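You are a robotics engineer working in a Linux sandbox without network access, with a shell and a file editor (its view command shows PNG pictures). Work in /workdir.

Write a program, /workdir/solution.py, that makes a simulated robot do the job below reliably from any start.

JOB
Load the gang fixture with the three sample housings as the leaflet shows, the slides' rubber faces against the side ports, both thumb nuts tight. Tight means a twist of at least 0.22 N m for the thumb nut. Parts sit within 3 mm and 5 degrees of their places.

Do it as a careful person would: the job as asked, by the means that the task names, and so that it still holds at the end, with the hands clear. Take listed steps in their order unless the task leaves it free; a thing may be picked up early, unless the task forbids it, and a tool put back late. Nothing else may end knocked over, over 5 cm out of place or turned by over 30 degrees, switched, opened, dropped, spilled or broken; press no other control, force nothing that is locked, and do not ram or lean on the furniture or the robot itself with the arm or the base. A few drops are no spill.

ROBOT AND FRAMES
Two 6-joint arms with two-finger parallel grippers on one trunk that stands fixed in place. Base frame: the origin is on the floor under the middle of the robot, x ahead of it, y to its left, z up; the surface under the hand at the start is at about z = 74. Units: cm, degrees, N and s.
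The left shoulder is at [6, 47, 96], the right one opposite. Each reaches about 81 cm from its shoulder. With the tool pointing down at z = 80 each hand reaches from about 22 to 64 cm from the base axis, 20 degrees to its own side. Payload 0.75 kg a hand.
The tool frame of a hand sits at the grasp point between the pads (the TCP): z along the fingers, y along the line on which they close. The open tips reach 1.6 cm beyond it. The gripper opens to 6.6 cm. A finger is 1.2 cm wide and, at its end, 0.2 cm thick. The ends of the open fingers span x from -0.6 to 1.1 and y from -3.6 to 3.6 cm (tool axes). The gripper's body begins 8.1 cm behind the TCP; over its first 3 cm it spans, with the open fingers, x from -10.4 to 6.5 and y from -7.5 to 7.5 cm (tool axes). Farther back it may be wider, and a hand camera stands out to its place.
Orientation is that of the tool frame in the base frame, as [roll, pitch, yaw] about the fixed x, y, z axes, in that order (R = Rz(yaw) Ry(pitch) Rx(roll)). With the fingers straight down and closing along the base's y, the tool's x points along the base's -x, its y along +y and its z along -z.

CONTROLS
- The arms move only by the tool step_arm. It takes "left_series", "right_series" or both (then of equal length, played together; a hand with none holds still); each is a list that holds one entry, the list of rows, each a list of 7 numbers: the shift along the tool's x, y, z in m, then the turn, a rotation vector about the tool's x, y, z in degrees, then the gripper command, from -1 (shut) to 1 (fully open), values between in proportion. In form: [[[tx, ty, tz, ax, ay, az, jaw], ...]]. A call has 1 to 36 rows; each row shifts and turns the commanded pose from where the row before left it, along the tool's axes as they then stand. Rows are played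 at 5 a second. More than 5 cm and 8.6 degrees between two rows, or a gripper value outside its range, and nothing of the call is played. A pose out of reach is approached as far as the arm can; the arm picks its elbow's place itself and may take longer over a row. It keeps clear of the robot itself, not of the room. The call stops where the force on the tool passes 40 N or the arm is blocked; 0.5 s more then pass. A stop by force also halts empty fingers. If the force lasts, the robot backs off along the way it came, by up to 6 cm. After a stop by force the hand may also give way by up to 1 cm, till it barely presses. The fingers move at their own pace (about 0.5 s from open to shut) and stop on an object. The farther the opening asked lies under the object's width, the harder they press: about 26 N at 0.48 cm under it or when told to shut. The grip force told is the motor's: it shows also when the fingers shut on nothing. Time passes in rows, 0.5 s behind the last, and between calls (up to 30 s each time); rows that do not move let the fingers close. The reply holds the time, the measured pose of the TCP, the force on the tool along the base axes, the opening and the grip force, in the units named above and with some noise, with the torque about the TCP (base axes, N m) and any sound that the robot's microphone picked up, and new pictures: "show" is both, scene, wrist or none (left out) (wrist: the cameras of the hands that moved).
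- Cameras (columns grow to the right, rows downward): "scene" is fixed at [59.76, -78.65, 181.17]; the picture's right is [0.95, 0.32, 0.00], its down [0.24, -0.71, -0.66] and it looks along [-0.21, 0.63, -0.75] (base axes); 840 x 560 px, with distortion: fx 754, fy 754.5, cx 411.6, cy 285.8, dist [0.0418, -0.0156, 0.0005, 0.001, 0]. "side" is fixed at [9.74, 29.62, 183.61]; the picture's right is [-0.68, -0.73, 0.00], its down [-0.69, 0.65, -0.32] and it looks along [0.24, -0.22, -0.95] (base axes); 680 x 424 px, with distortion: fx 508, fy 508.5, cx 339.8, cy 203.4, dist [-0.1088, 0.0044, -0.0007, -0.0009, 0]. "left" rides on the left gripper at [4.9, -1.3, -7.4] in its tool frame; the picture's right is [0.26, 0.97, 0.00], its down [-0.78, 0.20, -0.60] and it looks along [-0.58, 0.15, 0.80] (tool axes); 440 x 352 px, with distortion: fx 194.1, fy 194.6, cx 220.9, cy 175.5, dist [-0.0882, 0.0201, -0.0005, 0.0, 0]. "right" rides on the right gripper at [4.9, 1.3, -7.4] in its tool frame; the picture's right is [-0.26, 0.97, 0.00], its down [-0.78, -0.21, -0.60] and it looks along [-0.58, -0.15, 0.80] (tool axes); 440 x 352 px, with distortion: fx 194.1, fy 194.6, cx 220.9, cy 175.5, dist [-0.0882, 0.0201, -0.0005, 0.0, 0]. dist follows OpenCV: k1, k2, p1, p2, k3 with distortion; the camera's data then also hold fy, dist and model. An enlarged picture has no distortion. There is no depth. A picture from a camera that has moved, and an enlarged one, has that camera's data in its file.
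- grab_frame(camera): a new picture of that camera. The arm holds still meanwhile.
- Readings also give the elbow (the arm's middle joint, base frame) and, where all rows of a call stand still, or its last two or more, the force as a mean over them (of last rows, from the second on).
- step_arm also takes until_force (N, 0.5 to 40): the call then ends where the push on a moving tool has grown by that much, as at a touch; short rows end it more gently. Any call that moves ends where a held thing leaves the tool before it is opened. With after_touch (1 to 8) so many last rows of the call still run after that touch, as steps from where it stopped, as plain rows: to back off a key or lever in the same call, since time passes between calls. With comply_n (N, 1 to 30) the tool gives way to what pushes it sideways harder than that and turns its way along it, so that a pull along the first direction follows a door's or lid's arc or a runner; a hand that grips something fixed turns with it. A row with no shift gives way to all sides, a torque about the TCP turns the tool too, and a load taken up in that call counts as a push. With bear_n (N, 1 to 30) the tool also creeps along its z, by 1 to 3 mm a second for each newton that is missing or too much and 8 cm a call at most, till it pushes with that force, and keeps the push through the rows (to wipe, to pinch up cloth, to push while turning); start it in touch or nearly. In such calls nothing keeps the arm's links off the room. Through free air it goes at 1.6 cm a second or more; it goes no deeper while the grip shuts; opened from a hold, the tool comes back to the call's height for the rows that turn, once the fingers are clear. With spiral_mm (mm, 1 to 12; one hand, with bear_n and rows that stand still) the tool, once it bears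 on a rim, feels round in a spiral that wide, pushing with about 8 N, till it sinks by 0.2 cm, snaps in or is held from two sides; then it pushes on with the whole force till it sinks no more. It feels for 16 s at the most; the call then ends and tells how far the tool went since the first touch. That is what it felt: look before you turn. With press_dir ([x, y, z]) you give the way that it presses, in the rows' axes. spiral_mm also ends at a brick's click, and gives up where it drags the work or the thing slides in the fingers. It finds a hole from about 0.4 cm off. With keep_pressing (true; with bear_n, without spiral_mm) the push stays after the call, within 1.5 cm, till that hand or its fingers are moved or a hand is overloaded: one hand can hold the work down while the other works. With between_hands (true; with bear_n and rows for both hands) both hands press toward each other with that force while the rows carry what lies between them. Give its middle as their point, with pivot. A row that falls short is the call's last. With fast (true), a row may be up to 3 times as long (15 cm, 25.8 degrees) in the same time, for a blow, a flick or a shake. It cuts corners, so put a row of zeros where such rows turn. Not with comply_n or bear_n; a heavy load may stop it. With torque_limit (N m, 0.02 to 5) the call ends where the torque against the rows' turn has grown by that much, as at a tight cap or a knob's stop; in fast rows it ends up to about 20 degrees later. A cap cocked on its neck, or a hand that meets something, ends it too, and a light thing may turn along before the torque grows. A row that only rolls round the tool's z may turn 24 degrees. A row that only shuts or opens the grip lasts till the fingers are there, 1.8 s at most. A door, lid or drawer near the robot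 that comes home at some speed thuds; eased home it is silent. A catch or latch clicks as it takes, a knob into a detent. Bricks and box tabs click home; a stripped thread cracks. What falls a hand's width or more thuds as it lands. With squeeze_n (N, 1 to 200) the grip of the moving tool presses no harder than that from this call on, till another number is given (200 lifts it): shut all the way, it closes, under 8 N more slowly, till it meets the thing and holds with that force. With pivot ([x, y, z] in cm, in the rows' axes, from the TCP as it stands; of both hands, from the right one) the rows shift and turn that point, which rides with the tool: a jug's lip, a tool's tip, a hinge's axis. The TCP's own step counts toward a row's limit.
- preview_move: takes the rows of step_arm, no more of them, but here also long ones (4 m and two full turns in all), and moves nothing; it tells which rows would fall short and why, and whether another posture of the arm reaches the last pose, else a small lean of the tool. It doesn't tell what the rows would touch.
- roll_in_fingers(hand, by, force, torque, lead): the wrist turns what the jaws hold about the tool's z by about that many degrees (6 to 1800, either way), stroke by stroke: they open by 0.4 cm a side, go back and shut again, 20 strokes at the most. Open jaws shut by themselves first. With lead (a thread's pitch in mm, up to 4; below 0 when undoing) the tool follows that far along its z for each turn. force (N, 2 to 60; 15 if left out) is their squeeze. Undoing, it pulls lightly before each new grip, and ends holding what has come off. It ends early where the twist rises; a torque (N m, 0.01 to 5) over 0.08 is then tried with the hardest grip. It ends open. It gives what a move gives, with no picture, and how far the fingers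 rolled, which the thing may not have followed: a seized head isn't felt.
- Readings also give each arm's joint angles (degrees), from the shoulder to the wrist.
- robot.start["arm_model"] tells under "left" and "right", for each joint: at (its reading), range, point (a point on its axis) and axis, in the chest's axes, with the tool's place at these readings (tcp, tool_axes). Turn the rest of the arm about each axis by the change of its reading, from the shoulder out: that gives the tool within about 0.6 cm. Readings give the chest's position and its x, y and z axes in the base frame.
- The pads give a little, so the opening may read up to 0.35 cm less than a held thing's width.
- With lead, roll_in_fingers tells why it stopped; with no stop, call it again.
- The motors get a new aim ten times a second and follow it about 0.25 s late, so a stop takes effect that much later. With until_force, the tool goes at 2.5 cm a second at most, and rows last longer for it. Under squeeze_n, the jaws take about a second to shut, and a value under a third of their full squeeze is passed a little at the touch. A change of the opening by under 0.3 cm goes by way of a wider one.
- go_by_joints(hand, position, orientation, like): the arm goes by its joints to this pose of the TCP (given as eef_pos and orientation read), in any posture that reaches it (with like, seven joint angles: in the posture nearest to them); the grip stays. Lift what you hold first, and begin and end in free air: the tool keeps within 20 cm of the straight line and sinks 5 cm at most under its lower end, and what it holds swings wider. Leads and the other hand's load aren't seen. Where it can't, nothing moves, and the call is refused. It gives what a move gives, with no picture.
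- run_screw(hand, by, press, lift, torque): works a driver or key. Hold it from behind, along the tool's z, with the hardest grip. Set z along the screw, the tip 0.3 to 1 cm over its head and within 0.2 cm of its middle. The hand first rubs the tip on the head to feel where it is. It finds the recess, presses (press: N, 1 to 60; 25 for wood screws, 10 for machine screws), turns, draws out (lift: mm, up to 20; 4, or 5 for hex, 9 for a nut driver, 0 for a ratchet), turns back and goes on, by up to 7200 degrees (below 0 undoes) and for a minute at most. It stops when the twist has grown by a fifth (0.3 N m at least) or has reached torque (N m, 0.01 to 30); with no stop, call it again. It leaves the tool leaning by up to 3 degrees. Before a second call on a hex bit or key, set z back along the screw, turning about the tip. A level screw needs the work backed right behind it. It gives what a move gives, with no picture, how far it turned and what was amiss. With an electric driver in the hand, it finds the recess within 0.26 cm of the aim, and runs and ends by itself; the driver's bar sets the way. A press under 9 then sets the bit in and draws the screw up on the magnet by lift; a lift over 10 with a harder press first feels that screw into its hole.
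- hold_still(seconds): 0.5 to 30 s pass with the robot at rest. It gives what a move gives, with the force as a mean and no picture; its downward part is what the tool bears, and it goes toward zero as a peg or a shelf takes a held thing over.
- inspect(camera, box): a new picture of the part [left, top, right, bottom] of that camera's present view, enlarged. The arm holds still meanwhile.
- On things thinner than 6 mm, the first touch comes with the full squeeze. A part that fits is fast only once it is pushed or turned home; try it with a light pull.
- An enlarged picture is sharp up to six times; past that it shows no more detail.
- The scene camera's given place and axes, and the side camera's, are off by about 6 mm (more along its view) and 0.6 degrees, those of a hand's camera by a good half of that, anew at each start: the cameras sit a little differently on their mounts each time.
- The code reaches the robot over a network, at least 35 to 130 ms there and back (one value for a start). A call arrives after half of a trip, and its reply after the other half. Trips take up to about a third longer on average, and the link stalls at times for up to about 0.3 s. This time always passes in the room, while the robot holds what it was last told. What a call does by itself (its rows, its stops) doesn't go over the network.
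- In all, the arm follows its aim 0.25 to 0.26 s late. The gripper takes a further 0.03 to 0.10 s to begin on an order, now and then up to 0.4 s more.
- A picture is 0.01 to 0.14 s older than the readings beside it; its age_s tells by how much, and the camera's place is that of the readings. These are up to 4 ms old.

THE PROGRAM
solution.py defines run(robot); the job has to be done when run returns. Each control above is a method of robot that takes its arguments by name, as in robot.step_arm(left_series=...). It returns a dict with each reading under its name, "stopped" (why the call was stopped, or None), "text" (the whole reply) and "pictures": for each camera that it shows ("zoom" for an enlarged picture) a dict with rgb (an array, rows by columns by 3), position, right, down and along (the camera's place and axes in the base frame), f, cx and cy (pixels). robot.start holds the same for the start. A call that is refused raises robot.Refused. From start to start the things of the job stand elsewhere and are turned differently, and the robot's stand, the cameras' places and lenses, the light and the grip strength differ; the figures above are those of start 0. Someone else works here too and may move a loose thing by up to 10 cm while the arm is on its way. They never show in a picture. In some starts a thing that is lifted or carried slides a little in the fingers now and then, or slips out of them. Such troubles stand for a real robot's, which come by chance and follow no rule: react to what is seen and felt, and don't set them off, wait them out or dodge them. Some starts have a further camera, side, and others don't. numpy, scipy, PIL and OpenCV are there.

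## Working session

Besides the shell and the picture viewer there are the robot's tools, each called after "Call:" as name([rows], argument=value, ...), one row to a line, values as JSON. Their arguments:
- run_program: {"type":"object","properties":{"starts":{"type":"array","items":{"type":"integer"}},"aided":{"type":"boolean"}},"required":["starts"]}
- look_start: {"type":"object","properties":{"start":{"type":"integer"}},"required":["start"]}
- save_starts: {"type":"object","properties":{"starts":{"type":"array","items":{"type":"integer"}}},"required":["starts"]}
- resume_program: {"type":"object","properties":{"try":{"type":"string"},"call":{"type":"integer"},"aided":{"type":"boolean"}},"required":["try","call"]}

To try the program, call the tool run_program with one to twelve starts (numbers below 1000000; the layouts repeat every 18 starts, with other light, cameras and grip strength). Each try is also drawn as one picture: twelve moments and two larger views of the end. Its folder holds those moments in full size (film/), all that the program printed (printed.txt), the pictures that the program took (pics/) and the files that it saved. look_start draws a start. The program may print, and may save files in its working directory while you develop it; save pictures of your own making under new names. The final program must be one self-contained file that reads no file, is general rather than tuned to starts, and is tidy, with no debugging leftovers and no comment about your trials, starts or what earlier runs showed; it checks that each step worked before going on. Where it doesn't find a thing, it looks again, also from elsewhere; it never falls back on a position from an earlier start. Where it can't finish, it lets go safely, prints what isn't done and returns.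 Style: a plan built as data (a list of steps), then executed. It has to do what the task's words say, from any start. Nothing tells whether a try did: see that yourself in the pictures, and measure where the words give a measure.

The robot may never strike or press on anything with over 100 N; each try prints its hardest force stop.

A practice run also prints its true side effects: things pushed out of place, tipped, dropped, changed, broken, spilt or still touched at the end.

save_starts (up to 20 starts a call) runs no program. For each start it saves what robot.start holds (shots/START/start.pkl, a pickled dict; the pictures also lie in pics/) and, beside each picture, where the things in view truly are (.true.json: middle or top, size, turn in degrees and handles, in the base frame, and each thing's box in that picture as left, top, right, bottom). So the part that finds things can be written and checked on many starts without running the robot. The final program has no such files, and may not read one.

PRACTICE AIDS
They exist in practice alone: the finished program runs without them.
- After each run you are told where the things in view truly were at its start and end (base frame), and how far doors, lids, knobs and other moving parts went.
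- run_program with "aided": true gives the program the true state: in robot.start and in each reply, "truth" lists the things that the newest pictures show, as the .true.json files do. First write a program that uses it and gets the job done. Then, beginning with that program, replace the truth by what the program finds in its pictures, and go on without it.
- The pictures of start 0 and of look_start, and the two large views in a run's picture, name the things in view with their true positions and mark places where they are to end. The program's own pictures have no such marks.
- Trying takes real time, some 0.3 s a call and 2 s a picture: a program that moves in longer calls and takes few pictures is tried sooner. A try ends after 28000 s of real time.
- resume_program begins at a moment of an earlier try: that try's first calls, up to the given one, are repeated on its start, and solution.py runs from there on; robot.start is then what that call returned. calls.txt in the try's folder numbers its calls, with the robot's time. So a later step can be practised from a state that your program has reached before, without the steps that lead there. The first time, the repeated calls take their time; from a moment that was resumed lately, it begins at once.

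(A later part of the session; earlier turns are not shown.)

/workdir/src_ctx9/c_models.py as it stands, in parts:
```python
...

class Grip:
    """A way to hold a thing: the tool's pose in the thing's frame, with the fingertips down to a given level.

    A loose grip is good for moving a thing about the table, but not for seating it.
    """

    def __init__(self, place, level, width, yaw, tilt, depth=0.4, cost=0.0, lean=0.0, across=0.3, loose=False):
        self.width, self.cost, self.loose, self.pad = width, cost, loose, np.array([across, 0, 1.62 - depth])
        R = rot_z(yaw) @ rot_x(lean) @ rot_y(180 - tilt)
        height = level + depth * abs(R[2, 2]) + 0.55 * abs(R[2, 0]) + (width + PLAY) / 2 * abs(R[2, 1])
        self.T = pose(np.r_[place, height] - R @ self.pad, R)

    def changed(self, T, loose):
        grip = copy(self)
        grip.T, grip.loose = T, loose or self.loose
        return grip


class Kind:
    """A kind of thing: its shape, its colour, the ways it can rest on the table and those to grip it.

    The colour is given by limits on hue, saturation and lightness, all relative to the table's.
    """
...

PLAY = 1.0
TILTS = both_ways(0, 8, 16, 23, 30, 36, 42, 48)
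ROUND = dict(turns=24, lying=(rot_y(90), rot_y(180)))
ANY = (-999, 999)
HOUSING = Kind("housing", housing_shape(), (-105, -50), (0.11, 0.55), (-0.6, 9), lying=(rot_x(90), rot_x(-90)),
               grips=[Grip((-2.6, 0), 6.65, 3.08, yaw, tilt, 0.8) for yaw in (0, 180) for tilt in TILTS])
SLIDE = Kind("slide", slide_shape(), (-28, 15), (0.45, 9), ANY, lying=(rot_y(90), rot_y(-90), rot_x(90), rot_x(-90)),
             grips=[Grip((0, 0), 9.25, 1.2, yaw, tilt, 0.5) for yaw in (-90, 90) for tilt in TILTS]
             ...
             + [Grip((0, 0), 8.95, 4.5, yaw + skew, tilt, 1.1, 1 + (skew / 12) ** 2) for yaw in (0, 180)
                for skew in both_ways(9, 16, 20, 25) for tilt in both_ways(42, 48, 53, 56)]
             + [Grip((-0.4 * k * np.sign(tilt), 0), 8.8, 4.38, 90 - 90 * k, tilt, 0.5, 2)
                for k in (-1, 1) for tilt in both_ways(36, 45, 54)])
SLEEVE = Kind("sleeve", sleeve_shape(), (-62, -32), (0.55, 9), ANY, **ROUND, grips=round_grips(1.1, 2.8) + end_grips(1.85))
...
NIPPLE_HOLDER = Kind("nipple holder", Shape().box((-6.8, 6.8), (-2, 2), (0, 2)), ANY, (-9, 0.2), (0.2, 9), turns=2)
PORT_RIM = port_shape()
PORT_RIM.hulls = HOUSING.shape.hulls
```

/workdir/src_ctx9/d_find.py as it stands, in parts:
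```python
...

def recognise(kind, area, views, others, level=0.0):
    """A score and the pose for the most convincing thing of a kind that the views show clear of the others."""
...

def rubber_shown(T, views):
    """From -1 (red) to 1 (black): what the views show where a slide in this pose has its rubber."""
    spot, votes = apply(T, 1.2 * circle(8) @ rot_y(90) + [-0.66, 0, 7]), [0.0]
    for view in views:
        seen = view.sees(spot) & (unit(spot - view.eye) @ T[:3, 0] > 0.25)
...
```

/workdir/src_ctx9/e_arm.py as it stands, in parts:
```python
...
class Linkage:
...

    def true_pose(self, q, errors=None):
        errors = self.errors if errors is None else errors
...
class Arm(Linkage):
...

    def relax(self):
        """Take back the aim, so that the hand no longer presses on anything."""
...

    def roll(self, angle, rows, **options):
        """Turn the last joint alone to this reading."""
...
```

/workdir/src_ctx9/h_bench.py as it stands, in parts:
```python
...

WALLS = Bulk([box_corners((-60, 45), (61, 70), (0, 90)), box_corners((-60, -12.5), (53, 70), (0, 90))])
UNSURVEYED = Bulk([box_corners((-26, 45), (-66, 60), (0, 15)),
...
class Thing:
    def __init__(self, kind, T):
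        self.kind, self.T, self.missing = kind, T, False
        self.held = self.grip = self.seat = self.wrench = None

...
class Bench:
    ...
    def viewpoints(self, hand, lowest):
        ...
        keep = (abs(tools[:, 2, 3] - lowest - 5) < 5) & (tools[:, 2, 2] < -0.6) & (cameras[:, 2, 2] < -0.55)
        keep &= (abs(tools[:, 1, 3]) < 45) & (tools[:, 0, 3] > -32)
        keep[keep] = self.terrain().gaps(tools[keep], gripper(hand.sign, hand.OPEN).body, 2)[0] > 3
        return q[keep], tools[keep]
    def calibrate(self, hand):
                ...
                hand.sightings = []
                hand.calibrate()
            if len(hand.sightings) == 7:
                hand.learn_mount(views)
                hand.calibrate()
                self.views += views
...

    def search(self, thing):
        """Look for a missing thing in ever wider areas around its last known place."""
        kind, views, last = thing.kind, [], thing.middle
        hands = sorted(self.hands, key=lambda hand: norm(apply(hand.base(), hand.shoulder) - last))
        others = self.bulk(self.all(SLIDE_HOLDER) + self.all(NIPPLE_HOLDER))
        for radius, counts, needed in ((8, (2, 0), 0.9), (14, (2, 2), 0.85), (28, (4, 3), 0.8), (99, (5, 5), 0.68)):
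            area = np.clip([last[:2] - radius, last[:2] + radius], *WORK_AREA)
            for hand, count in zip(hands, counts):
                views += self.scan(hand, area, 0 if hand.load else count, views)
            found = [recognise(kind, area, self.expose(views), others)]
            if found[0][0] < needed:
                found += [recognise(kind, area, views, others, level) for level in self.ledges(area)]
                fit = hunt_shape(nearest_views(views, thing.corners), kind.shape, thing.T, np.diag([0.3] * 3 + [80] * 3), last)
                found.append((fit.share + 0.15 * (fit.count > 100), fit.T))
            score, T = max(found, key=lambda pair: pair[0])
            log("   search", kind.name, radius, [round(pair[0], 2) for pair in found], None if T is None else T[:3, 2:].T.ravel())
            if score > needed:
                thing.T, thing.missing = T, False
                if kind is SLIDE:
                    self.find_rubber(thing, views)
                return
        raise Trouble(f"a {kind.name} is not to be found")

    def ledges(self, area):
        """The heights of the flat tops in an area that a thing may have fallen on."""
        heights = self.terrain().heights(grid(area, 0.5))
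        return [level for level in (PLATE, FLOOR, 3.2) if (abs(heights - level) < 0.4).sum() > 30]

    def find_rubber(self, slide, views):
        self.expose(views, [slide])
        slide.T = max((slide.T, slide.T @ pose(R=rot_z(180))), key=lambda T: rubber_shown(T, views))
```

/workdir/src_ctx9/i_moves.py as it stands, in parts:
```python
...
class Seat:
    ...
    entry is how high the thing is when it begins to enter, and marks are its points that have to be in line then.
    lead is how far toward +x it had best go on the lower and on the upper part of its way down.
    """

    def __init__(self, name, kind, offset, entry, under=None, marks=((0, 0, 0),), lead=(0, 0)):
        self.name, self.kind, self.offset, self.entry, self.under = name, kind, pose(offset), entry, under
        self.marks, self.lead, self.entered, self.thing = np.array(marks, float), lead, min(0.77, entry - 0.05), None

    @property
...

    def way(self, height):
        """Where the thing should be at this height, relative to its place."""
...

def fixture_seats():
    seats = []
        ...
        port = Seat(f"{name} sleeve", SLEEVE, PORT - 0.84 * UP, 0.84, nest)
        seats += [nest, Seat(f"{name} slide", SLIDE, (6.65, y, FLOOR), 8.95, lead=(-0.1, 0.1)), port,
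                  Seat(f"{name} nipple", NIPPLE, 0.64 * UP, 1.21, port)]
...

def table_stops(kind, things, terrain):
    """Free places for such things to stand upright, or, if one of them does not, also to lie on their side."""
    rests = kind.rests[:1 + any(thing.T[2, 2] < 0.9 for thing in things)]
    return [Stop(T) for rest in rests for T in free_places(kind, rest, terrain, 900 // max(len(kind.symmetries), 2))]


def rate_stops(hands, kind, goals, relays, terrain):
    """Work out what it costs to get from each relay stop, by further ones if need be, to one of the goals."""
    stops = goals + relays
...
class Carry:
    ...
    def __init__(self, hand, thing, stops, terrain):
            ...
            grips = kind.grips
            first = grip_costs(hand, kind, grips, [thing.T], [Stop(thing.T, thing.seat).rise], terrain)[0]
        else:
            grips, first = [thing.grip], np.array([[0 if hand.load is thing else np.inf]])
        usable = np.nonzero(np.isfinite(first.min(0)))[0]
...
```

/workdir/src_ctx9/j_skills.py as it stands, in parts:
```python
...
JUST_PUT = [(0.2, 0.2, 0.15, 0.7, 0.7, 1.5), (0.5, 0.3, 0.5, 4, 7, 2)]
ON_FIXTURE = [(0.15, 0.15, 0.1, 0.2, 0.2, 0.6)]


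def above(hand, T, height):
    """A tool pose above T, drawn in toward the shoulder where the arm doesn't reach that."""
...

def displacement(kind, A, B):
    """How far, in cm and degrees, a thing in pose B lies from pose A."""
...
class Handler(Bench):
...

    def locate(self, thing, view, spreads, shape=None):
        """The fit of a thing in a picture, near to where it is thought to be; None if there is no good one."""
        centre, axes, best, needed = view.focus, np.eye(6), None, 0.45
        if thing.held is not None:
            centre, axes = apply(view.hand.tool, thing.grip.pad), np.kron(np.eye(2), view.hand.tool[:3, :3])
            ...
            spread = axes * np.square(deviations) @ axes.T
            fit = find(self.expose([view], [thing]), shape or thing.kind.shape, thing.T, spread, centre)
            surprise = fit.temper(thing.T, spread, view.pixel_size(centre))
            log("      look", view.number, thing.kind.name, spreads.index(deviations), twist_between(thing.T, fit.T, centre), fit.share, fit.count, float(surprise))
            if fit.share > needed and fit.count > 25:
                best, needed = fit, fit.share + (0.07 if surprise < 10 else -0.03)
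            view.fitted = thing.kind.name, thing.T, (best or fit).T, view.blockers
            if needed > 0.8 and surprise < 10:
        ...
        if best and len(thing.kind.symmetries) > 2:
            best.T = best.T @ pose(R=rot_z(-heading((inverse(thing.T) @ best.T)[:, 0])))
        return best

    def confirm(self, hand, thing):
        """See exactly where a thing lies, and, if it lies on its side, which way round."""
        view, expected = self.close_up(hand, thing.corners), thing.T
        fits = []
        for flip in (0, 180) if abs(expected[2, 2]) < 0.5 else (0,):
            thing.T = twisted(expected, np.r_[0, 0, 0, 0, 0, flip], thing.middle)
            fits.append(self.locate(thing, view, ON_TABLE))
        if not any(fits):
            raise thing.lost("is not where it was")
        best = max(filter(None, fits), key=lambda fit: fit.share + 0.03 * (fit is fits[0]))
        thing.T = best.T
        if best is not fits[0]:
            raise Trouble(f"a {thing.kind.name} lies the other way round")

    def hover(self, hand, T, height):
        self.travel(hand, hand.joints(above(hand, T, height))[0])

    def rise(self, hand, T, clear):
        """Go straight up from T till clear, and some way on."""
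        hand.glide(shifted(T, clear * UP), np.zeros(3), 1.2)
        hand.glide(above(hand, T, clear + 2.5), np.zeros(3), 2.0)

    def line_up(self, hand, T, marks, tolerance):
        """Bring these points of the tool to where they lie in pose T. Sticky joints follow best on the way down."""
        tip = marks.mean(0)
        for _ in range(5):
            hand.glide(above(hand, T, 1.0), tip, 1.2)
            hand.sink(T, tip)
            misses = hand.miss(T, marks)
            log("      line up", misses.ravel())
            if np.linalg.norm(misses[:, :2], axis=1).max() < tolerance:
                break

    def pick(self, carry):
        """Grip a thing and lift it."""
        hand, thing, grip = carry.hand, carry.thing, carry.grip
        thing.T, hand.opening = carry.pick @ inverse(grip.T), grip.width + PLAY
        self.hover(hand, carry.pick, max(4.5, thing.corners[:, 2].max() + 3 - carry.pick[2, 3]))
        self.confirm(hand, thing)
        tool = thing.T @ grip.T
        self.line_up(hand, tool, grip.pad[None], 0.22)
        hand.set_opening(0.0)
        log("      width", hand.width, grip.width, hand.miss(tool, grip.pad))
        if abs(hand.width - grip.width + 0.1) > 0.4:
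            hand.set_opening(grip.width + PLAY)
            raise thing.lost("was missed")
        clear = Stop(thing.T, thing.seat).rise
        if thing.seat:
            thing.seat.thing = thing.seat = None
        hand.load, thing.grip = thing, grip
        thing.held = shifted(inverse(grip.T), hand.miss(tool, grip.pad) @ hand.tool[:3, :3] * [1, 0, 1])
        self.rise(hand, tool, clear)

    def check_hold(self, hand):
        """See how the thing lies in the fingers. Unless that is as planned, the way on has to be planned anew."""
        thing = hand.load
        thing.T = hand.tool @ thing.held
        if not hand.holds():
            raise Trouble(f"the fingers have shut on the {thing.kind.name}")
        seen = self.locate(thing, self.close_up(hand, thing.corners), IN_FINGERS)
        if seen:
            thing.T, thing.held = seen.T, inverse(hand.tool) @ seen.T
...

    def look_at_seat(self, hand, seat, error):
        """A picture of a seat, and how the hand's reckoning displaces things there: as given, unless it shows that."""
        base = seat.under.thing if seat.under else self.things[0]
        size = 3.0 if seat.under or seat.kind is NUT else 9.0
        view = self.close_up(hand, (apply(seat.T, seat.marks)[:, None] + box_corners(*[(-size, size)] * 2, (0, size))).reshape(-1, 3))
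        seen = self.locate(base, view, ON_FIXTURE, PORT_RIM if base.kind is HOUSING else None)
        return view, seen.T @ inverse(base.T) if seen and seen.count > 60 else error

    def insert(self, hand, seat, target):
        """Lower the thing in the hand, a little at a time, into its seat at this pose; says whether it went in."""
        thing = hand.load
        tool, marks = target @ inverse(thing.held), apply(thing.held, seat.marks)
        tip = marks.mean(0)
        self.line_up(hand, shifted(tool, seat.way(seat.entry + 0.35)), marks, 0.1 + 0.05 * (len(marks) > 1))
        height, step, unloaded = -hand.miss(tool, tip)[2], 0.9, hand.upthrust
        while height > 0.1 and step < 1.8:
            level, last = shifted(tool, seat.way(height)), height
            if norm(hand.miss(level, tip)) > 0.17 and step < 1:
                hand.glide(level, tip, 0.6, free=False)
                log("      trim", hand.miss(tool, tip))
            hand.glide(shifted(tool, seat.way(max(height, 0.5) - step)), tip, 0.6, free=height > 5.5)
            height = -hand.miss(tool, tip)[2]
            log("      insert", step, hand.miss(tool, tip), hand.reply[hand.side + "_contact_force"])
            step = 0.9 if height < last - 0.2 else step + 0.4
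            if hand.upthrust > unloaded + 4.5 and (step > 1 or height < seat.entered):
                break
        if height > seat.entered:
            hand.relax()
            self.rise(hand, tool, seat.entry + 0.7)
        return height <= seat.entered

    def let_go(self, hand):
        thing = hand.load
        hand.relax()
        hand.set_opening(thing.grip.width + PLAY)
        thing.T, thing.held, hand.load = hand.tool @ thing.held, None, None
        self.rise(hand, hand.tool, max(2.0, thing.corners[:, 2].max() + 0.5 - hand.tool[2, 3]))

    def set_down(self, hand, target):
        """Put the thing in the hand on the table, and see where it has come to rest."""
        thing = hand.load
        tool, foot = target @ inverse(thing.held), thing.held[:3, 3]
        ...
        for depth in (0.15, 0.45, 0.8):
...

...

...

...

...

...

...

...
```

View /workdir/runs/034_start1/film/08_1285s.png

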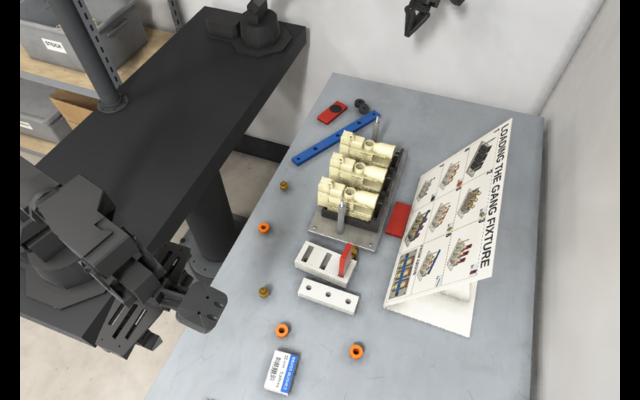

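```bash
cd /workdir; python3 - <<'E'
from dev import *
for r in('034_start1','034_start14'):
    b=restore(r); print(r)
    V=[v for v in b.views if not hasattr(v,'focus')]
    for v in V[:40]: print(v.number,v.side[0],v.q.round(0),v.hand.true_pose(v.q)[:3,3].round(0),end=' | ')
    print()
E
```

```text
034_start1
20 l [-35.  43.  40.  -0.  73. -97.] [ 1. 10. 25.] | 21 l [-27.  47.  38. -20.  84. -91.] [-1. 13. 22.] | 22 l [ -24.   40.   62.  -43.   55. -106.] [ 1. 10. 20.] | 23 l [-23.  28.  79. -46.  49. -82.] [-2. 14. 23.] | 24 r [39. 47. 51. 40. 57. 34.] [-7.  1. 21.] | 25 r [52. 55. 31.  1. 64. 84.] [-9.  6. 20.] | 26 l [-41.  37.  70. -36.  30. -83.] [-5. -1. 19.] | 27 l [-29.  48.  40.  14. 103.  54.] [-2. 25. 19.] | 28 l [-32.  28.  85. -47.  44. -61.] [-8.  7. 19.] | 29 l [-43.  49.  49. -36.  48. -95.] [-7. -7. 19.] | 30 r [34. 51. 47. 38. 51. 93.] [ 0. -3. 18.] | 31 r [26. 44. 50. 43. 64. 82.] [-0. -9. 24.] | 32 r [45. 25. 80. 34. 28. 99.] [-10.  -1.  27.] | 64 l [ -26.   43.   49.  -17.  106. -122.] [-9. 20. 20.] | 65 l [-17.  50.  41. -23. 112. -88.] [-6. 25. 19.] | 83 l [-42.  26.  82.   2.  35. -83.] [-7.  7. 21.] | 84 l [ -23.   30.   81.  -48.   38. -110.] [ 0. 14. 20.] | 85 l [ -48.   31.   76.   15.   27. -120.] [-6.  1. 21.] | 86 l [ -34.   39.   63.  -24.   41. -105.] [-0.  5. 20.] | 87 r [ 40.  31.  72. -15.  60. -40.] [ -5. -16.  19.] | 88 r [ 56.  52.  38. -51.  86. -37.] [-5. -8. 23.] | 89 l [-25.  26.  75. -18.  81.  -9.] [-10.  20.  21.] | 90 l [ -26.   52.   43.  -40.   52. -108.] [ 6.  6. 19.] | 91 l [-27.  43.  58. -31.  34. -98.] [ 8. 10. 20.] | 92 l [-37.  31.  78. -49.  35. -77.] [-6.  2. 21.] | 93 r [ 49.  43.  63. -51.  42. -46.] [-0. -5. 20.] | 94 r [ 51.  18.  97. -47.  56. -33.] [-12. -19.  21.] | 95 r [ 31.  51.  41. -32.  59. -83.]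 [ 11. -22.  20.] | 96 l [ -4.  14.  94. -32.  89.   0.] [-15.  33.  24.] | 97 l [-64.  50.  48. -39.  48. -48.] [-29. -19.  19.] | 98 l [-7. 39. 56. -2. 80. 90.] [ 4. 39. 19.] | 99 l [-65.  40.  59.  31.  39. 125.] [-17. -12.  23.] | 100 l [-60.  53.  44.  36.  39. 109.] [ -8. -12.  20.] | 101 r [ 25.  34.  68. -31.  86. -75.] [ -3. -37.  20.] | 102 r [  24.   29.   84.  -52.   43. -125.] [  6. -35.  21.] | 103 r [  58.   43.   59.  -38.   52. -112.] [-9.  0. 18.] | 104 r [ 22.  51.  44. -29.  40. -87.] [ 17. -27.  21.] | 105 r [ 11.  33.  68.   2. 110.  -3.] [-11. -40.  22.] | 106 l [-36.  46.  52. -42.  56. -77.] [-5. -1. 20.] | 107 l [-28.  54.  38. -28.  55. -75.] [ 7.  7. 19.] | 
034_start14
79 r [ 38.  35.  54.   4. 102. -63.] [-14. -17.  24.] | 80 r [ 21.  26.  79.  21.  80. -37.] [-11. -25.  20.] | 81 r [ 41.  33.  61.  -6.  98. -22.] [-14. -19.  22.] | 82 r [44. 28. 75.  9. 75. 41.] [-18. -12.  19.] | 83 l [-59.  43.  51.  17.  62.  43.] [-13.  -5.  20.] | 84 l [-70.  55.  29.  27.  79.  33.] [-20. -10.  20.] | 104 r [  46.   47.   45.  -28.   84. -115.] [ -5. -13.  20.] | 105 r [  32.   50.   37.  -29.   72. -123.] [  8. -21.  22.] | 106 r [  56.   42.   54.  -46.   88. -124.] [ -9. -11.  23.] | 107 r [  64.   51.   40.  -40.  100. -103.] [-16.  -5.  21.] | 108 l [-56.  46.  43.   3.  75.  37.] [-16.  -4.  19.] | 109 l [-62.  38.  66.  35.  42.  71.] [-14.  -7.  20.] | 110 r [ 52.  48.  43. -29.  91. -97.] [ -9. -10.  20.] | 111 r [  40.   21.   87.  -34.   45. -117.] [ -4. -18.  24.] | 112 r [ 56.  37.  65. -30.  83. -66.] [-14. -11.  20.] | 113 r [  54.   43.   55.  -35.   48. -123.] [-5.  1. 22.] | 114 l [-39.  41.  54. -24.  89. -40.] [-15.   6.  19.] | 115 l [-32.  46.  49. -39.  68. -29.] [-5.  4. 20.] | 116 l [-26.  47.  52. -54.  67. -63.] [-3.  5. 20.]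 | 117 r [59. 38. 66.  9. 40. 59.] [-21.   9.  19.] | 118 r [ 27.  34.  72. -10. 110.  17.] [-15. -33.  19.] | 119 r [ 68.  48.  49. -50.  73. -46.] [-15.   3.  21.] | 120 r [ 20.  20.  86. -11.  65. -43.] [ -4. -35.  21.] | 121 r [  48.   38.   68.  -15.   25. -113.] [-5.  1. 21.] | 122 r [ 44.  21.  88. -27.  74. -27.] [-13. -23.  21.] | 123 r [ 36.  31.  68.  -8.  79. -43.] [ -8. -20.  21.] | 124 r [32. 44. 41. 15. 99. 14.] [ -8. -15.  22.] | 125 r [23. 50. 37. 42. 98. 47.] [ -6. -14.  23.] | 126 l [-62.  50.  48.  46.  60.  44.] [-10.  -5.  20.] | 127 l [-43.  51.  39.  17.  50. 103.] [ 3.  1. 21.] | 128 r [ 39.  52.  39. -27. 109. -56.] [ -7. -22.  19.] | 129 r [  41.   41.   53.  -21.   68. -111.] [ -2. -13.  21.] | 130 r [  40.   40.   56.   -6.   47. -122.] [ 0. -7. 22.] | 131 r [ 33.  47.  44. -25. 105. -75.] [ -4. -27.  21.] | 132 l [-27.  45.  52. -41.  73. -69.] [-4.  7. 20.] | 133 l [-22.  51.  32. -47.  74. -65.] [ 3.  9. 27.] | 134 l [-29.  47.  46. -44.  81. -31.] [-7.  5. 22.] | 135 r [56. 36. 69. 35. 36. 42.] [-21.  10.  21.] | 136 r [ 49.  47.  50.   7.  33. 100.] [-6.  7. 22.] | 137 r [  4.  16.  95.  29.  28. 126.] [  4. -39.  24.] | 
```

```bash
cd /workdir; cat ed.py
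python3 - <<'E'
from ed import *
# ---- models
between('c_models.py','class Grip:','class Kind:','''class Grip:
    """A way to hold a thing: the tool's pose in the thing's frame, with the fingertips down to a given level.

    A loose grip is good for moving a thing about the table, but not for seating it. With a standoff, the
    fingers first stop that far short of their level.
    """

    def __init__(self, place, level, width, yaw, tilt, depth=0.4, cost=0.0, lean=0.0, across=0.3, loose=False, standoff=0.0):
        self.width, self.cost, self.loose, self.standoff = width, cost, loose, standoff
        self.pad = np.array([across, 0, 1.62 - depth])
        R = rot_z(yaw) @ rot_x(lean) @ rot_y(180 - tilt)
        height = level + depth * abs(R[2, 2]) + 0.55 * abs(R[2, 0]) + (width + PLAY) / 2 * abs(R[2, 1])
        self.T = pose(np.r_[place, height] - R @ self.pad, R)

    def changed(self, T, loose):
        grip = copy(self)
        grip.T, grip.loose = T, loose or self.loose
        return grip


''')
sub('c_models.py','''PLAY = 1.0
''','''def shroud_grips():
    """Grips on the top of a housing's shroud, from either side: they set a fallen housing on its foot."""
    return [Grip((x, 0.55 * side), 8.5 + 0.3 * (tilt > 75), width, yaw, -side * np.sign(yaw) * tilt, 0.5, 2 + 2 * (tilt > 75),
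                 loose=True, standoff=0.45)
            for side, x, width in ((1, -6.03, 2.75), (-1, -5.58, 3.7)) for yaw in (-90, 90) for tilt in (30, 38, 45, 52, 60, 73, 90)]


def flat_grips():
    """Grips on either end of a slide that lies flat; those on its lower end serve to turn it."""
    grips = [Grip((-0.4 * k * np.sign(tilt), 0), 8.8, 4.38, 90 - 90 * k, tilt, 0.5, 2, loose=abs(tilt) > 60)
             for k in (-1, 1) for tilt in both_ways(36, 45, 54, 72, 90, 108, 126)]
    return grips + [grip.changed(end_over(10.6) @ grip.T, True) for grip in grips]


def end_over(length):
    return pose(length * UP, rot_x(180))


PLAY = 1.0
''')
between('c_models.py','HOUSING = Kind(','SLIDE = Kind(','''HOUSING = Kind("housing", housing_shape(), (-105, -50), (0.11, 0.55), (-0.6, 9), lying=(rot_x(93), rot_x(-93), rot_y(11.5)),
               grips=[Grip((-2.6, 0), 6.65, 3.08, yaw, tilt, 0.8) for yaw in (0, 180) for tilt in TILTS] + shroud_grips())
''')
sub('c_models.py','''both_ways(42, 48, 53, 56)]
             + [Grip((-0.4 * k * np.sign(tilt), 0), 8.8, 4.38, 90 - 90 * k, tilt, 0.5, 2)
                for k in (-1, 1) for tilt in both_ways(36, 45, 54)])''','''both_ways(42, 48, 53, 56)] + flat_grips())''')
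E
python3 - <<'E'
from dev import *
print(len(HOUSING.grips),len(shroud_grips()),len(SLIDE.grips),len(flat_grips()))
for r in HOUSING.rests: print(r[:3,3],apply(r,HOUSING.shape.middle))
for g in flat_grips()[:14]:
    tips=apply(g.T,[[.85,0,1.62],[-.22,0,1.62]]); print(g.T[:3,2],tips[:,[0,2]].ravel(),g in SLIDE.grips, any(np.allclose(g.T,h.T) for h in SLIDE.grips))
E
```

```text
def sub(f,a,b,n=1):
    p='/workdir/src/'+f if '/' not in f else f; s=open(p).read()
    assert s.count(a)>=1,(f,a[:60],'missing')
    assert n!=1 or s.count(a)==1,(f,a[:60],'not unique')
    open(p,'w').write(s.replace(a,b))
def between(f,a,b,new):
    p='/workdir/src/'+f; s=open(p).read(); i=s.index(a); j=s.index(b,i+1) if b else len(s)
    open(p,'w').write(s[:i]+new+s[j:])
57 28 252 56
[-0.02 -0.   -0.  ] [0.   0.   5.18]
[-0.02  5.17  2.71] [0.   0.   2.44]
[-0.02 -5.17  2.71] [0.   0.   2.44]
[-1.05 -0.   -0.  ] [0.   0.   5.07]
[ 0.81 -0.    0.59] [-0.32 10.28  0.31  9.41] False True
[ 0.95 -0.    0.31] [-0.09 10.16  0.24  9.14] False True
[ 1. -0. -0.] [0.1  9.9  0.1  8.83] False True
[ 0.95 -0.   -0.31] [ 0.25  9.85 -0.09  8.83] False True
[ 0.81 -0.   -0.59] [ 0.33  9.69 -0.3   8.82] False True
[ 0.71 -0.   -0.71] [ 0.34  9.58 -0.41  8.82] False True
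[ 0.59 -0.   -0.81] [ 0.34  9.45 -0.53  8.82] False True
[-0.59  0.   -0.81] [ 0.55  8.8  -0.31  9.43] False True
[-0.71  0.   -0.71] [ 0.44  8.8  -0.32  9.56] False True
[-0.81  0.   -0.59] [ 0.32  8.8  -0.31  9.67] False True
[-0.95  0.   -0.31] [ 0.09  8.8  -0.24  9.82] False True
[-1.  0.  0.] [-0.1   8.8  -0.1   9.87] False True
[-0.95  0.    0.31] [-0.25  9.11  0.09 10.13] False True
[-0.81  0.    0.59] [-0.33  9.39  0.3  10.25] False True
```

```bash
cd /workdir; python3 - <<'E'
from ed import *
# ---- obstacle marker, holders
sub('c_models.py','''PORT_RIM = port_shape()''','''HOLDERS = {SLIDE: SLIDE_HOLDER, NIPPLE: NIPPLE_HOLDER}
BLOCKED = Kind("blocked place", Shape().box((-4, 4), (-4, 4), (0, 0.1)), ANY, ANY, ANY)
PORT_RIM = port_shape()''')
# ---- recognition
between('d_find.py','def recognise(','def rubber_shown','''def recognise(kind, area, views, others, level=0.0, enough=0.9):
    """A score and the pose for the most convincing thing of a kind that the views show clear of the others."""
    best, best_score, best_rating = None, 0.0, 0.0
    shift, swing = 0.3 + 0.025 * kind.size, 3 + 3 * (kind.size < 20) + 8 * (kind.size < 5)
    for rest in shifted(np.array(kind.rests), level * UP):
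        evidence = Evidence(kind, rest, views)
        for rating, rough in evidence.search(area, 8 if kind.size < 40 else 14):
            if rating < best_rating - 0.1:
                break
            near = nearest_views(views, apply(rough @ inverse(rest), evidence.inside))
            for flip in (0, 180) if kind is HOUSING or abs(rest[2, 2]) < 0.5 else (0,):
                start = twisted(rough, np.r_[0, 0, 0, 0, 0, flip], apply(rough, kind.shape.middle))
                fit = fit_shape(near, kind.shape, start, [shift, shift, 0.3, 0.4, 0.4, swing], tries=100)
                place = fit.T @ inverse(rest)
                rating, convincing = float(evidence.rate(place[None])[0]), fit.share > 0.55 and fit.count > 20
                score = fit.share + 0.3 * rating - 0.3 * (not convincing)
                clear = (others.gaps(apply(place, evidence.inside), 1) < 0).mean() < 0.15
                if score > 0.7 and clear: log("   candidate", kind.name, fit.T[:3, 3], round(heading(fit.T[:, 0])), rating, fit.share, fit.count, score, clear)
                if clear and score > best_score:
                    flat = pose(place[:3, 3] * [1, 1, place[2, 3] > 0], rot_z(heading(place[:, 0])))
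                    best, best_score, best_rating = flat @ rest, score, rating * convincing
        if best_score > enough:
            break
    return best_score, best


def recognise_aslant(kind, T, views):
    """A score and the pose for a thing that leans on something, somewhere about the pose T."""
    views, middle = nearest_views(views, apply(T, kind.shape.corners)), apply(T, kind.shape.middle)
    fit = hunt_shape(views, kind.shape, T, np.diag([0.4, 0.4, 0.6, 90, 90, 50]), middle)
    fit = fit_shape(views, kind.shape, fit.T, [0.2, 0.2, 0.2, 3, 3, 3])
    return fit.share + 0.15 * (fit.count > 100), fit.T


''')
sub('d_find.py','''def rubber_shown(T, views):
    """From -1 (red) to 1 (black): what the views show where a slide in this pose has its rubber."""
    spot, votes = apply(T, 1.2 * circle(8) @ rot_y(90) + [-0.66, 0, 7]), [0.0]
''','''RUBBER = 1.2 * circle(8) @ rot_y(90) + [-0.66, 0, 7]


def rubber_shown(T, views):
    """From -1 (red) to 1 (black): what the views show where a slide in this pose has its rubber."""
    spot, votes = apply(T, RUBBER), [0.0]
''')
# ---- bench
sub('h_bench.py','''        self.kind, self.T, self.missing = kind, T, False
''','''        self.kind, self.T, self.missing, self.unsure, self.mishaps = kind, T, False, False, 0
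''')
sub('h_bench.py','''        keep &= (abs(tools[:, 1, 3]) < 45) & (tools[:, 0, 3] > -32)
''','''        keep &= (abs(tools[:, 1, 3]) < 45) & (tools[:, 0, 3] > -32) & (q < hand.HIGH).all(1)
''')
sub('h_bench.py','''                hand.calibrate()
                self.views += views
''','''                hand.calibrate()
                hand.keep_elbow_within(SHELF_EDGE - 5.5)
                self.views += views
''')
sub('h_bench.py','''WALLS = Bulk([box_corners((-60, 45), (61, 70), (0, 90)), box_corners((-60, -12.5), (53, 70), (0, 90))])''','''SHELF_EDGE = 53
WALLS = Bulk([box_corners((-60, 45), (61, 70), (0, 90)), box_corners((-60, -12.5), (SHELF_EDGE, 70), (0, 90))])''')
sub('e_arm.py','''    def true_pose(self, q, errors=None):''','''    def keep_elbow_within(self, y):
        """Limit the swing so that the elbow goes no farther to the left than this."""
        room = (y - apply(self.base(), self.shoulder)[1]) / self.UPPER
        if room < 1:
            self.HIGH = np.r_[np.degrees(np.arcsin(room)) - self.errors[0], self.HIGH[1:]]

    def true_pose(self, q, errors=None):''')
between('h_bench.py','    def search(self, thing):',None,'''    def search(self, thing):
        """Look for a missing thing in ever wider areas around its last known place."""
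        kind, views, last = thing.kind, [], thing.middle
        hands = sorted(self.hands, key=lambda hand: norm(apply(hand.base(), hand.shoulder) - last))
        others = self.bulk(self.all(HOLDERS.get(kind)))
        for radius, counts, needed in ((8, (2, 0), 0.9), (14, (2, 2), 0.85), (28, (4, 3), 0.8), (99, (5, 5), 0.72)):
            area = np.clip([last[:2] - radius, last[:2] + radius], *WORK_AREA)
            for hand, count in zip(hands, counts):
                views += self.scan(hand, area, 0 if hand.load else count, views)
            found = [recognise(kind, area, self.expose(views), others, enough=np.inf)]
            if found[0][0] < needed:
                found += [recognise(kind, area, views, others, level, np.inf) for level in self.ledges(kind, area)]
                likely = [thing.T] + [T for score, T in found[:2] if score > 0.2 and kind.size > 5]
                found += [recognise_aslant(kind, T, views) for T in likely]
            score, T = max(found, key=lambda pair: pair[0])
            log("   search", kind.name, radius, [round(pair[0], 2) for pair in found], None if T is None else T[:3, 2:].T.ravel())
            if score > needed:
                thing.T, thing.missing = T, False
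                thing.unsure = kind.size < 5 or kind is SLIDE and not self.find_rubber(thing, views, ends=2)
                return
        raise Trouble(f"a {kind.name} is not to be found")

    def ledges(self, kind, area):
        """The heights of the flat tops in an area that a thing may have fallen on, and on which it would show."""
        heights = self.terrain().heights(grid(area, 0.5))
        levels = (PLATE,) if kind is NUT else (PLATE, FLOOR, 3.2)
        return [level for level in levels if (abs(heights - level) < 0.4).sum() > 30]

    def find_rubber(self, slide, views, ends=1):
        """Turn a slide's pose so that its rubber lies where the views show it; says whether they do show it."""
        self.expose(views, [slide])
        poses = [slide.T @ end @ pose(R=rot_z(yaw)) for end in (pose(), end_over(10.6))[:ends] for yaw in (0, 180)]
        shown = np.array([rubber_shown(T, views) for T in poses])
        slide.T = poses[(np.minimum(shown, 0.6) + 0.3 * np.maximum(shown, 0) + [0.1 * T[2, 2] for T in poses]).argmax()]
        log("   rubber", shown, slide.T[:3, :3:2].T.ravel())
        return shown.max() > 0.3

    def look_for_rubber(self, slide):
        """Look at a standing slide from both sides, to see on which face and at which end its rubber is."""
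        views = []
        for face in (slide.T, slide.T @ pose(R=rot_z(180))):
            spot, choices = apply(face, RUBBER), []
            for hand in self.hands:
                q, tools = self.viewpoints(hand, 17)
                eyes = (tools @ hand.mount)[:, :3, 3]
                merits = hand.would_see(tools, slide.corners).mean(1) * nearness(eyes, spot[0]) * (unit(spot[0] - eyes) @ face[:3, 0])
                choices.append((merits.max(), hand, q[merits.argmax()]))
            _, hand, q = max(choices, key=lambda choice: choice[0])
            self.travel(hand, q)
            views.append(hand.snap())
            if self.find_rubber(slide, views, ends=2):
                break
        slide.unsure = False
''')
# ---- seats
sub('i_moves.py','''    lead is how far toward +x it had best go on the lower and on the upper part of its way down.
''','''    lead is how far toward +x it had best go on the lower and on the upper part of its way down, and lean
    by how many degrees its foot is best swung that way for the last slot.
''')
sub('i_moves.py','''marks=((0, 0, 0),), lead=(0, 0)):
        self.name, self.kind, self.offset, self.entry, self.under = name, kind, pose(offset), entry, under
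        self.marks, self.lead, self.entered, self.thing = np.array(marks, float), lead, min(0.77, entry - 0.05), None
''','''marks=((0, 0, 0),), lead=(0, 0), lean=0):
        self.name, self.kind, self.offset, self.entry, self.under = name, kind, pose(offset), entry, under
        self.marks, self.lead, self.lean = np.array(marks, float), lead, lean
        self.entered, self.thing = min(0.77, entry - 0.05), None
''')
between('i_moves.py','    def way(self, height):','def fixture_seats','''    def way(self, tool, height):
        """The pose of the tool, given as it will be in the end, when the thing is still so high over its place."""
        tool = shifted(tool, np.interp(height, (4.5, 6.5), self.lead) * X + height * UP)
        lean = self.lean * np.interp(height, (0.6, 1.8, 3.2, 4.2), (0, -1, -1, 0))
        return twisted(tool, np.r_[0, 0, 0, lean * Y], apply(self.T, self.entry * UP))


''')
sub('i_moves.py','lead=(-0.1, 0.1)), port','lead=(-0.1, 0.1), lean=3), port')
between('i_moves.py','def table_stops','def rate_stops','''def table_stops(kind, things, terrain):
    """Free places for such things to stand upright, or, if one of them does not, also to lie on their side."""
    fallen = any(thing.T[2, 2] < 0.9 for thing in things)
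    rests = kind.rests[:1] + [rest for rest in kind.rests[1:3] if fallen and abs(rest[2, 2]) < 0.5]
    return [Stop(T) for rest in rests for T in free_places(kind, rest, terrain, 900 // max(len(kind.symmetries), 2))]


''')
sub('i_moves.py','''[Stop(thing.T, thing.seat).rise], terrain)[0]
''','''[Stop(thing.T, thing.seat).rise], terrain)[0]
            first += np.random.default_rng(thing.mishaps).uniform(0, thing.mishaps, first.shape)
''')
# ---- skills
sub('j_skills.py','ON_FIXTURE = [(0.15, 0.15, 0.1, 0.2, 0.2, 0.6)]','''ON_FIXTURE = [(0.15, 0.15, 0.1, 0.2, 0.2, 0.6), (0.4, 0.4, 0.25, 0.25, 0.25, 0.6)]''')
between('j_skills.py','def above(','def displacement','''def above(hand, T, height, spare=0.5):
    """A tool pose above T, drawn in toward the shoulder where the joints haven't so many degrees to spare."""
    inward, shifts = unit((apply(hand.base(), hand.shoulder) - T[:3, 3]) * (X + Y)), np.arange(0, 6, 0.3)
    poses = shifted(T, height * UP + np.outer(shifts, inward))
    left = hand.joints(poses)[1]
    return poses[(10 * np.minimum(left, 0.5) + np.minimum(left, spare) - 3 * shifts).argmax()]


''')
sub('j_skills.py','''    def locate(self, thing, view, spreads, shape=None):
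        """The fit of a thing in a picture, near to where it is thought to be; None if there is no good one."""
        centre, axes, best, needed = view.focus, np.eye(6), None, 0.45
''','''    def locate(self, thing, view, spreads, expected, shape=None):
        """The fit of a thing in a picture, near to the pose expected; None if there is no good one."""
        centre, axes, best, needed = view.focus, np.eye(6), None, 0.45
''')
sub('j_skills.py','''shape or thing.kind.shape, thing.T, spread, centre)
            surprise = fit.temper(thing.T, spread, view.pixel_size(centre))
            log("      look", view.number, thing.kind.name, spreads.index(deviations), twist_between(thing.T, fit.T, centre)''','''shape or thing.kind.shape, expected, spread, centre)
            surprise = fit.temper(expected, spread, view.pixel_size(centre))
            log("      look", view.number, thing.kind.name, spreads.index(deviations), twist_between(expected, fit.T, centre)''')
sub('j_skills.py','view.fitted = thing.kind.name, thing.T,','view.fitted = thing.kind.name, expected,')
sub('j_skills.py','(inverse(thing.T) @ best.T)[:, 0]','(inverse(expected) @ best.T)[:, 0]')
between('j_skills.py','    def confirm(','    def line_up','''    def confirm(self, hand, thing):
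        """See exactly where a thing lies and, if it is small and may have fallen, which way round."""
        view, poses = self.close_up(hand, thing.corners), [thing.T]
        if thing.kind.size < 5 and (thing.unsure or thing.T[2, 2] < 0.5):
            poses.append(twisted(thing.T, np.r_[0, 0, 0, 180 * (UP if abs(thing.T[2, 2]) < 0.5 else X)], thing.middle))
        fits = [self.locate(thing, view, ON_TABLE, T) for T in poses]
        if not any(fits):
            raise thing.lost("is not where it was")
        best = max(filter(None, fits), key=lambda fit: fit.share + 0.03 * (fit is fits[0]))
        thing.T, thing.unsure = best.T, thing.unsure and thing.kind is SLIDE
        if best is not fits[0]:
            raise Trouble(f"a {thing.kind.name} lies the other way round")

    def hover(self, hand, T, height):
        """Go to above a pose, with the elbow well bent: the camera's place is known best so."""
        self.travel(hand, hand.joints(above(hand, T, height, 11))[0])

    def rise(self, hand, T, clear):
        """Go straight up from T till clear, and some way on."""
        hand.glide(shifted(T, clear * UP), np.zeros(3), 1.2)
        hand.glide(above(hand, T, clear + 2.5, 9), np.zeros(3), 2.0)

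''')
between('j_skills.py','    def line_up(','    def check_hold','''    def line_up(self, hand, T, marks, tolerance):
        """Bring these points of the tool to where they lie in pose T. Sticky joints follow best on the way down."""
        tip = marks.mean(0)
        for _ in range(5):
            hand.glide(above(hand, T, 1.0), tip, 1.2)
            hand.sink(T, tip)
            misses = hand.miss(T, marks)
            log("      line up", misses.ravel())
            if np.linalg.norm(misses[:, :2], axis=1).max() < tolerance and abs(misses[:, 2].mean()) < 0.2 + tolerance / 2:
                break

    def pick(self, carry):
        """Grip a thing and lift it."""
        hand, thing, grip = carry.hand, carry.thing, carry.grip
        thing.T, hand.opening = carry.pick @ inverse(grip.T), grip.width + PLAY
        height = max(4.5, thing.corners[:, 2].max() + 3 - carry.pick[2, 3])
        self.hover(hand, carry.pick, height)
        self.confirm(hand, thing)
        tool, aside, thing.mishaps = thing.T @ grip.T, grip.standoff * thing.T[:3, 2], thing.mishaps + 1
        if norm(hand.miss(tool, grip.pad)[:2] + aside[:2]) > 0.4:
            hand.glide(above(hand, shifted(tool, aside), height - 1.5), grip.pad, 1.5)
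        self.line_up(hand, shifted(tool, aside), grip.pad[None], 0.22)
        if grip.standoff:
            hand.glide(tool, grip.pad, 0.3, free=False)
        hand.set_opening(0.0)
        log("      width", hand.width, grip.width, hand.miss(tool, grip.pad))
        if abs(hand.width - grip.width + 0.1) > 0.4:
            hand.set_opening(grip.width + PLAY)
            raise thing.lost("was missed")
        clear = Stop(thing.T, thing.seat).rise
        if thing.seat:
            thing.seat.thing = thing.seat = None
        hand.load, thing.grip, thing.mishaps = thing, grip, 0
        thing.held = shifted(inverse(grip.T), hand.miss(tool, grip.pad) @ hand.tool[:3, :3] * [1, 0, 1])
        self.rise(hand, tool, clear)

''')
sub('j_skills.py','''        seen = self.locate(thing, self.close_up(hand, thing.corners), IN_FINGERS)
''','''        view = self.close_up(hand, thing.corners)
        seen = self.locate(thing, view, IN_FINGERS, thing.T)
''')
between('j_skills.py','    def look_at_seat','    def let_go','''    def look_at_seat(self, hand, seat, error):
        """A picture of a seat, and how the hand's reckoning displaces things there: as given, unless it shows that."""
        size = 3.0 if seat.under or seat.kind is NUT else 9.0
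        view = self.close_up(hand, (apply(seat.T, seat.marks)[:, None] + box_corners(*[(-size, size)] * 2, (0, size))).reshape(-1, 3))
        seen = self.locate(self.things[0], view, ON_FIXTURE, pose())
        error = seen.T if seen and seen.count > 60 else error
        if seat.under:
            base = seat.under.thing
            seen = self.locate(base, view, ON_FIXTURE[:1], error @ base.T, PORT_RIM if base.kind is HOUSING else None)
            error = seen.T @ inverse(base.T) if seen and seen.count > 60 else error
        return view, error

    def insert(self, hand, seat, target):
        """Lower the thing in the hand, a little at a time, into its seat at this pose; says whether it went in."""
        thing = hand.load
        tool, marks = target @ inverse(thing.held), apply(thing.held, seat.marks)
        tip = marks.mean(0)
        if norm(hand.miss(tool, tip)[:2]) > 0.6:
            hand.glide(above(hand, tool, seat.entry + 2.9), tip, 1.5)
        self.line_up(hand, seat.way(tool, seat.entry + 0.35), marks, 0.1 + 0.05 * (len(marks) > 1))
        height, step, unloaded = -hand.miss(tool, tip)[2], 0.9, hand.upthrust
        while height > 0.1 and step < 1.8:
            level, last = seat.way(tool, height), height
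            if norm(hand.miss(level, tip)) > 0.17 and step < 1 and not (seat.lean and height < 3.2):
                hand.glide(level, tip, 0.6, free=False)
                log("      trim", hand.miss(tool, tip))
            hand.glide(seat.way(tool, max(height, 0.5) - step), tip, 0.6, free=height > 5.5)
            height = -hand.miss(tool, tip)[2]
            log("      insert", step, hand.miss(tool, tip), hand.reply[hand.side + "_contact_force"])
            step = 0.9 if height < last - 0.2 else step + 0.4
            if hand.upthrust > unloaded + 4.5 and (step > 1 or height < seat.entered):
                break
        if height > seat.entered:
            hand.relax()
            self.rise(hand, tool, seat.entry + 0.7)
        return height <= seat.entered

''')
sub('j_skills.py','''        self.line_up(hand, shifted(tool, 0.5 * UP), foot[None], 0.5)
        for depth''','''        self.things.append(Thing(BLOCKED, pose(apply(target, thing.kind.shape.middle) * (X + Y))))
        self.line_up(hand, shifted(tool, 0.5 * UP), foot[None], 0.5)
        for depth''')
sub('j_skills.py','''                break
        self.let_go(hand)
        thing.T = target
''','''                break
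        if hand.miss(tool, foot)[2] < -0.6:
            raise Trouble(f"the {thing.kind.name} has met something")
        self.things.pop()
        self.let_go(hand)
        thing.T = target
''')
sub('j_skills.py','''"""Put the thing in the hand on the table, and see where it has come to rest."""''','''"""Put the thing in the hand on the table, and see where it rests. The place counts as blocked unless it gets there."""''')
between('j_skills.py','    def check_seated','    def peek','''    def check_seated(self, hand, thing, seat, target, error):
        """See whether a thing that was let go of sits in its seat; in doubt, with a second look."""
        for look in range(2):
            if look:
                self.hover(hand, hand.tool, 3.0)
            thing.T, thing.seat = target, seat
            view, error = self.look_at_seat(hand, seat, error)
            seen = self.locate(thing, view, JUST_PUT, error @ target)
            if seen:
                thing.T = inverse(error) @ seen.T
                off, angle = displacement(thing.kind, target, thing.T)
                log("      put off", off, angle)
                if off < 0.3 + 0.04 * seat.entry and angle < min(5, 45 / thing.kind.size):
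                    thing.T, seat.thing = seat.T, thing
                    return
        if not seen:
            raise thing.lost("is not where it was put")

''')
sub('j_skills.py','''            if norm(back) > 1.5:
                hand.glide(above(hand, tool, stop.rise + 2.2), np.zeros(3), 1.5)
''','')
between('j_skills.py','''            if self.insert(hand, seat, target):''','''        thing.grip.cost += 4''','''            if not self.insert(hand, seat, target):
                continue
            if seat.kind is not NUT:
                self.let_go(hand)
                return self.check_seated(hand, thing, seat, carry.target, error)
            if self.start_thread(hand, seat, target):
                return self.run_down(thing)
''')
between('j_skills.py','    def start_thread','    def leave_nut','''    def start_thread(self, hand, seat, target):
        """Press the nut in the hand on its stud and turn it; says whether it has stayed down on the thread."""
        nut, tool, begin = hand.load, target @ inverse(hand.load.held), hand.aim[5]
        nut.wrench = Wrench(hand, pose(target[:3, 3] * (X + Y) + Wrench.LEVEL * UP, tool[:3, :3]) @ pose(-nut.grip.pad))
        for press in (0.6, 1.1, 1.6):
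            hand.relax(press)
            nut.wrench.turns = 0.0
            nut.wrench.stroke(Wrench.SPAN)
            log("      thread", press, hand.miss(tool, nut.held[:3, 3]), hand.upthrust)
            if hand.miss(tool, nut.held[:3, 3])[2] > -0.25:
                hand.relax()
                nut.T, nut.held, hand.load, nut.seat, seat.thing = seat.T, None, None, seat, nut
                return True
            hand.roll(begin - 10, 16)
        self.rise(hand, tool, 1.0)
        return False

    def run_down(self, nut):
        """Turn a nut most of the way down its stud."""
        while nut.wrench.turns < 4.4:
            if not self.turn_nut(nut, 2 * Wrench.SPAN):
                raise Trouble(f"the {nut.seat.name} binds")
        self.leave_nut(nut)

    def turn_nut(self, nut, angle):
        """Grip a nut anew and turn it; says whether it went all that way."""
        wrench, hand = nut.wrench, nut.wrench.hand
        hand.set_opening(hand.OPEN)
        hand.roll(-Wrench.SPAN, 16)
        for _ in range(4):
            miss = hand.miss(wrench.tool, nut.grip.pad)
            if norm(miss[:2]) < 0.22 and abs(miss[2]) < 0.24:
                break
            self.line_up(hand, wrench.tool, nut.grip.pad[None], 0.22)
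        hand.set_opening(0.0)
        if abs(hand.width - nut.grip.width) > 0.4:
            raise nut.lost("is not on its stud")
        return wrench.stroke(angle - Wrench.SPAN)

''')
sub('j_skills.py','''        hand.set_opening(nut.grip.width + PLAY)
        self.rise(hand, hand.tool, 2.0)''','''        hand.set_opening(hand.OPEN)
        self.rise(hand, hand.tool, 2.0)''')
between('e_arm.py','    def relax(self):','    def roll(','''    def relax(self, press=0.0):
        """Take back the aim, so that the hand presses on nothing, or just as if it had so much farther to sink."""
        self.slack, aim = np.zeros(6), self.q + self.sag + [0, press, 0, 0, -press, 0]
        self.play([(self.aim + aim) / 2, aim])

''')
# ---- job
sub('k_job.py','''        hand.opening = nut.grip.width + PLAY
''','''        hand.opening = hand.OPEN
''')
E
grep -n "def fill" -A18 src/k_job.py
```

```text
85:    def fill(self, seat):
86-        """Bring a thing to a seat, or, if none can be gripped, at least within reach."""
87-        things = self.loads() or [thing for thing in self.all(seat.kind) if not (thing.seat and thing.seat.thing is thing)]
88-        if things[0].kind is not seat.kind:
89-            return self.set_out(things[0])
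90-        for _ in range(5):
91-            carry = self.plan_carry(things, [Stop(seat.T, seat)])
92-            if carry is None:
93-                if not any(self.rake(thing) for thing in things if thing.held is None):
94-                    raise Trouble(f"no way to bring a {seat.kind.name} to its seat")
95-                return
96-            things = [carry.thing]
97-            self.move(carry)
98-            if seat.thing:
99-                return
100-
101-    def load(self, name):
102-        """Fill the seat of that name, after any earlier one that has been emptied."""
103-        self.due.append(self.seats[name])
```

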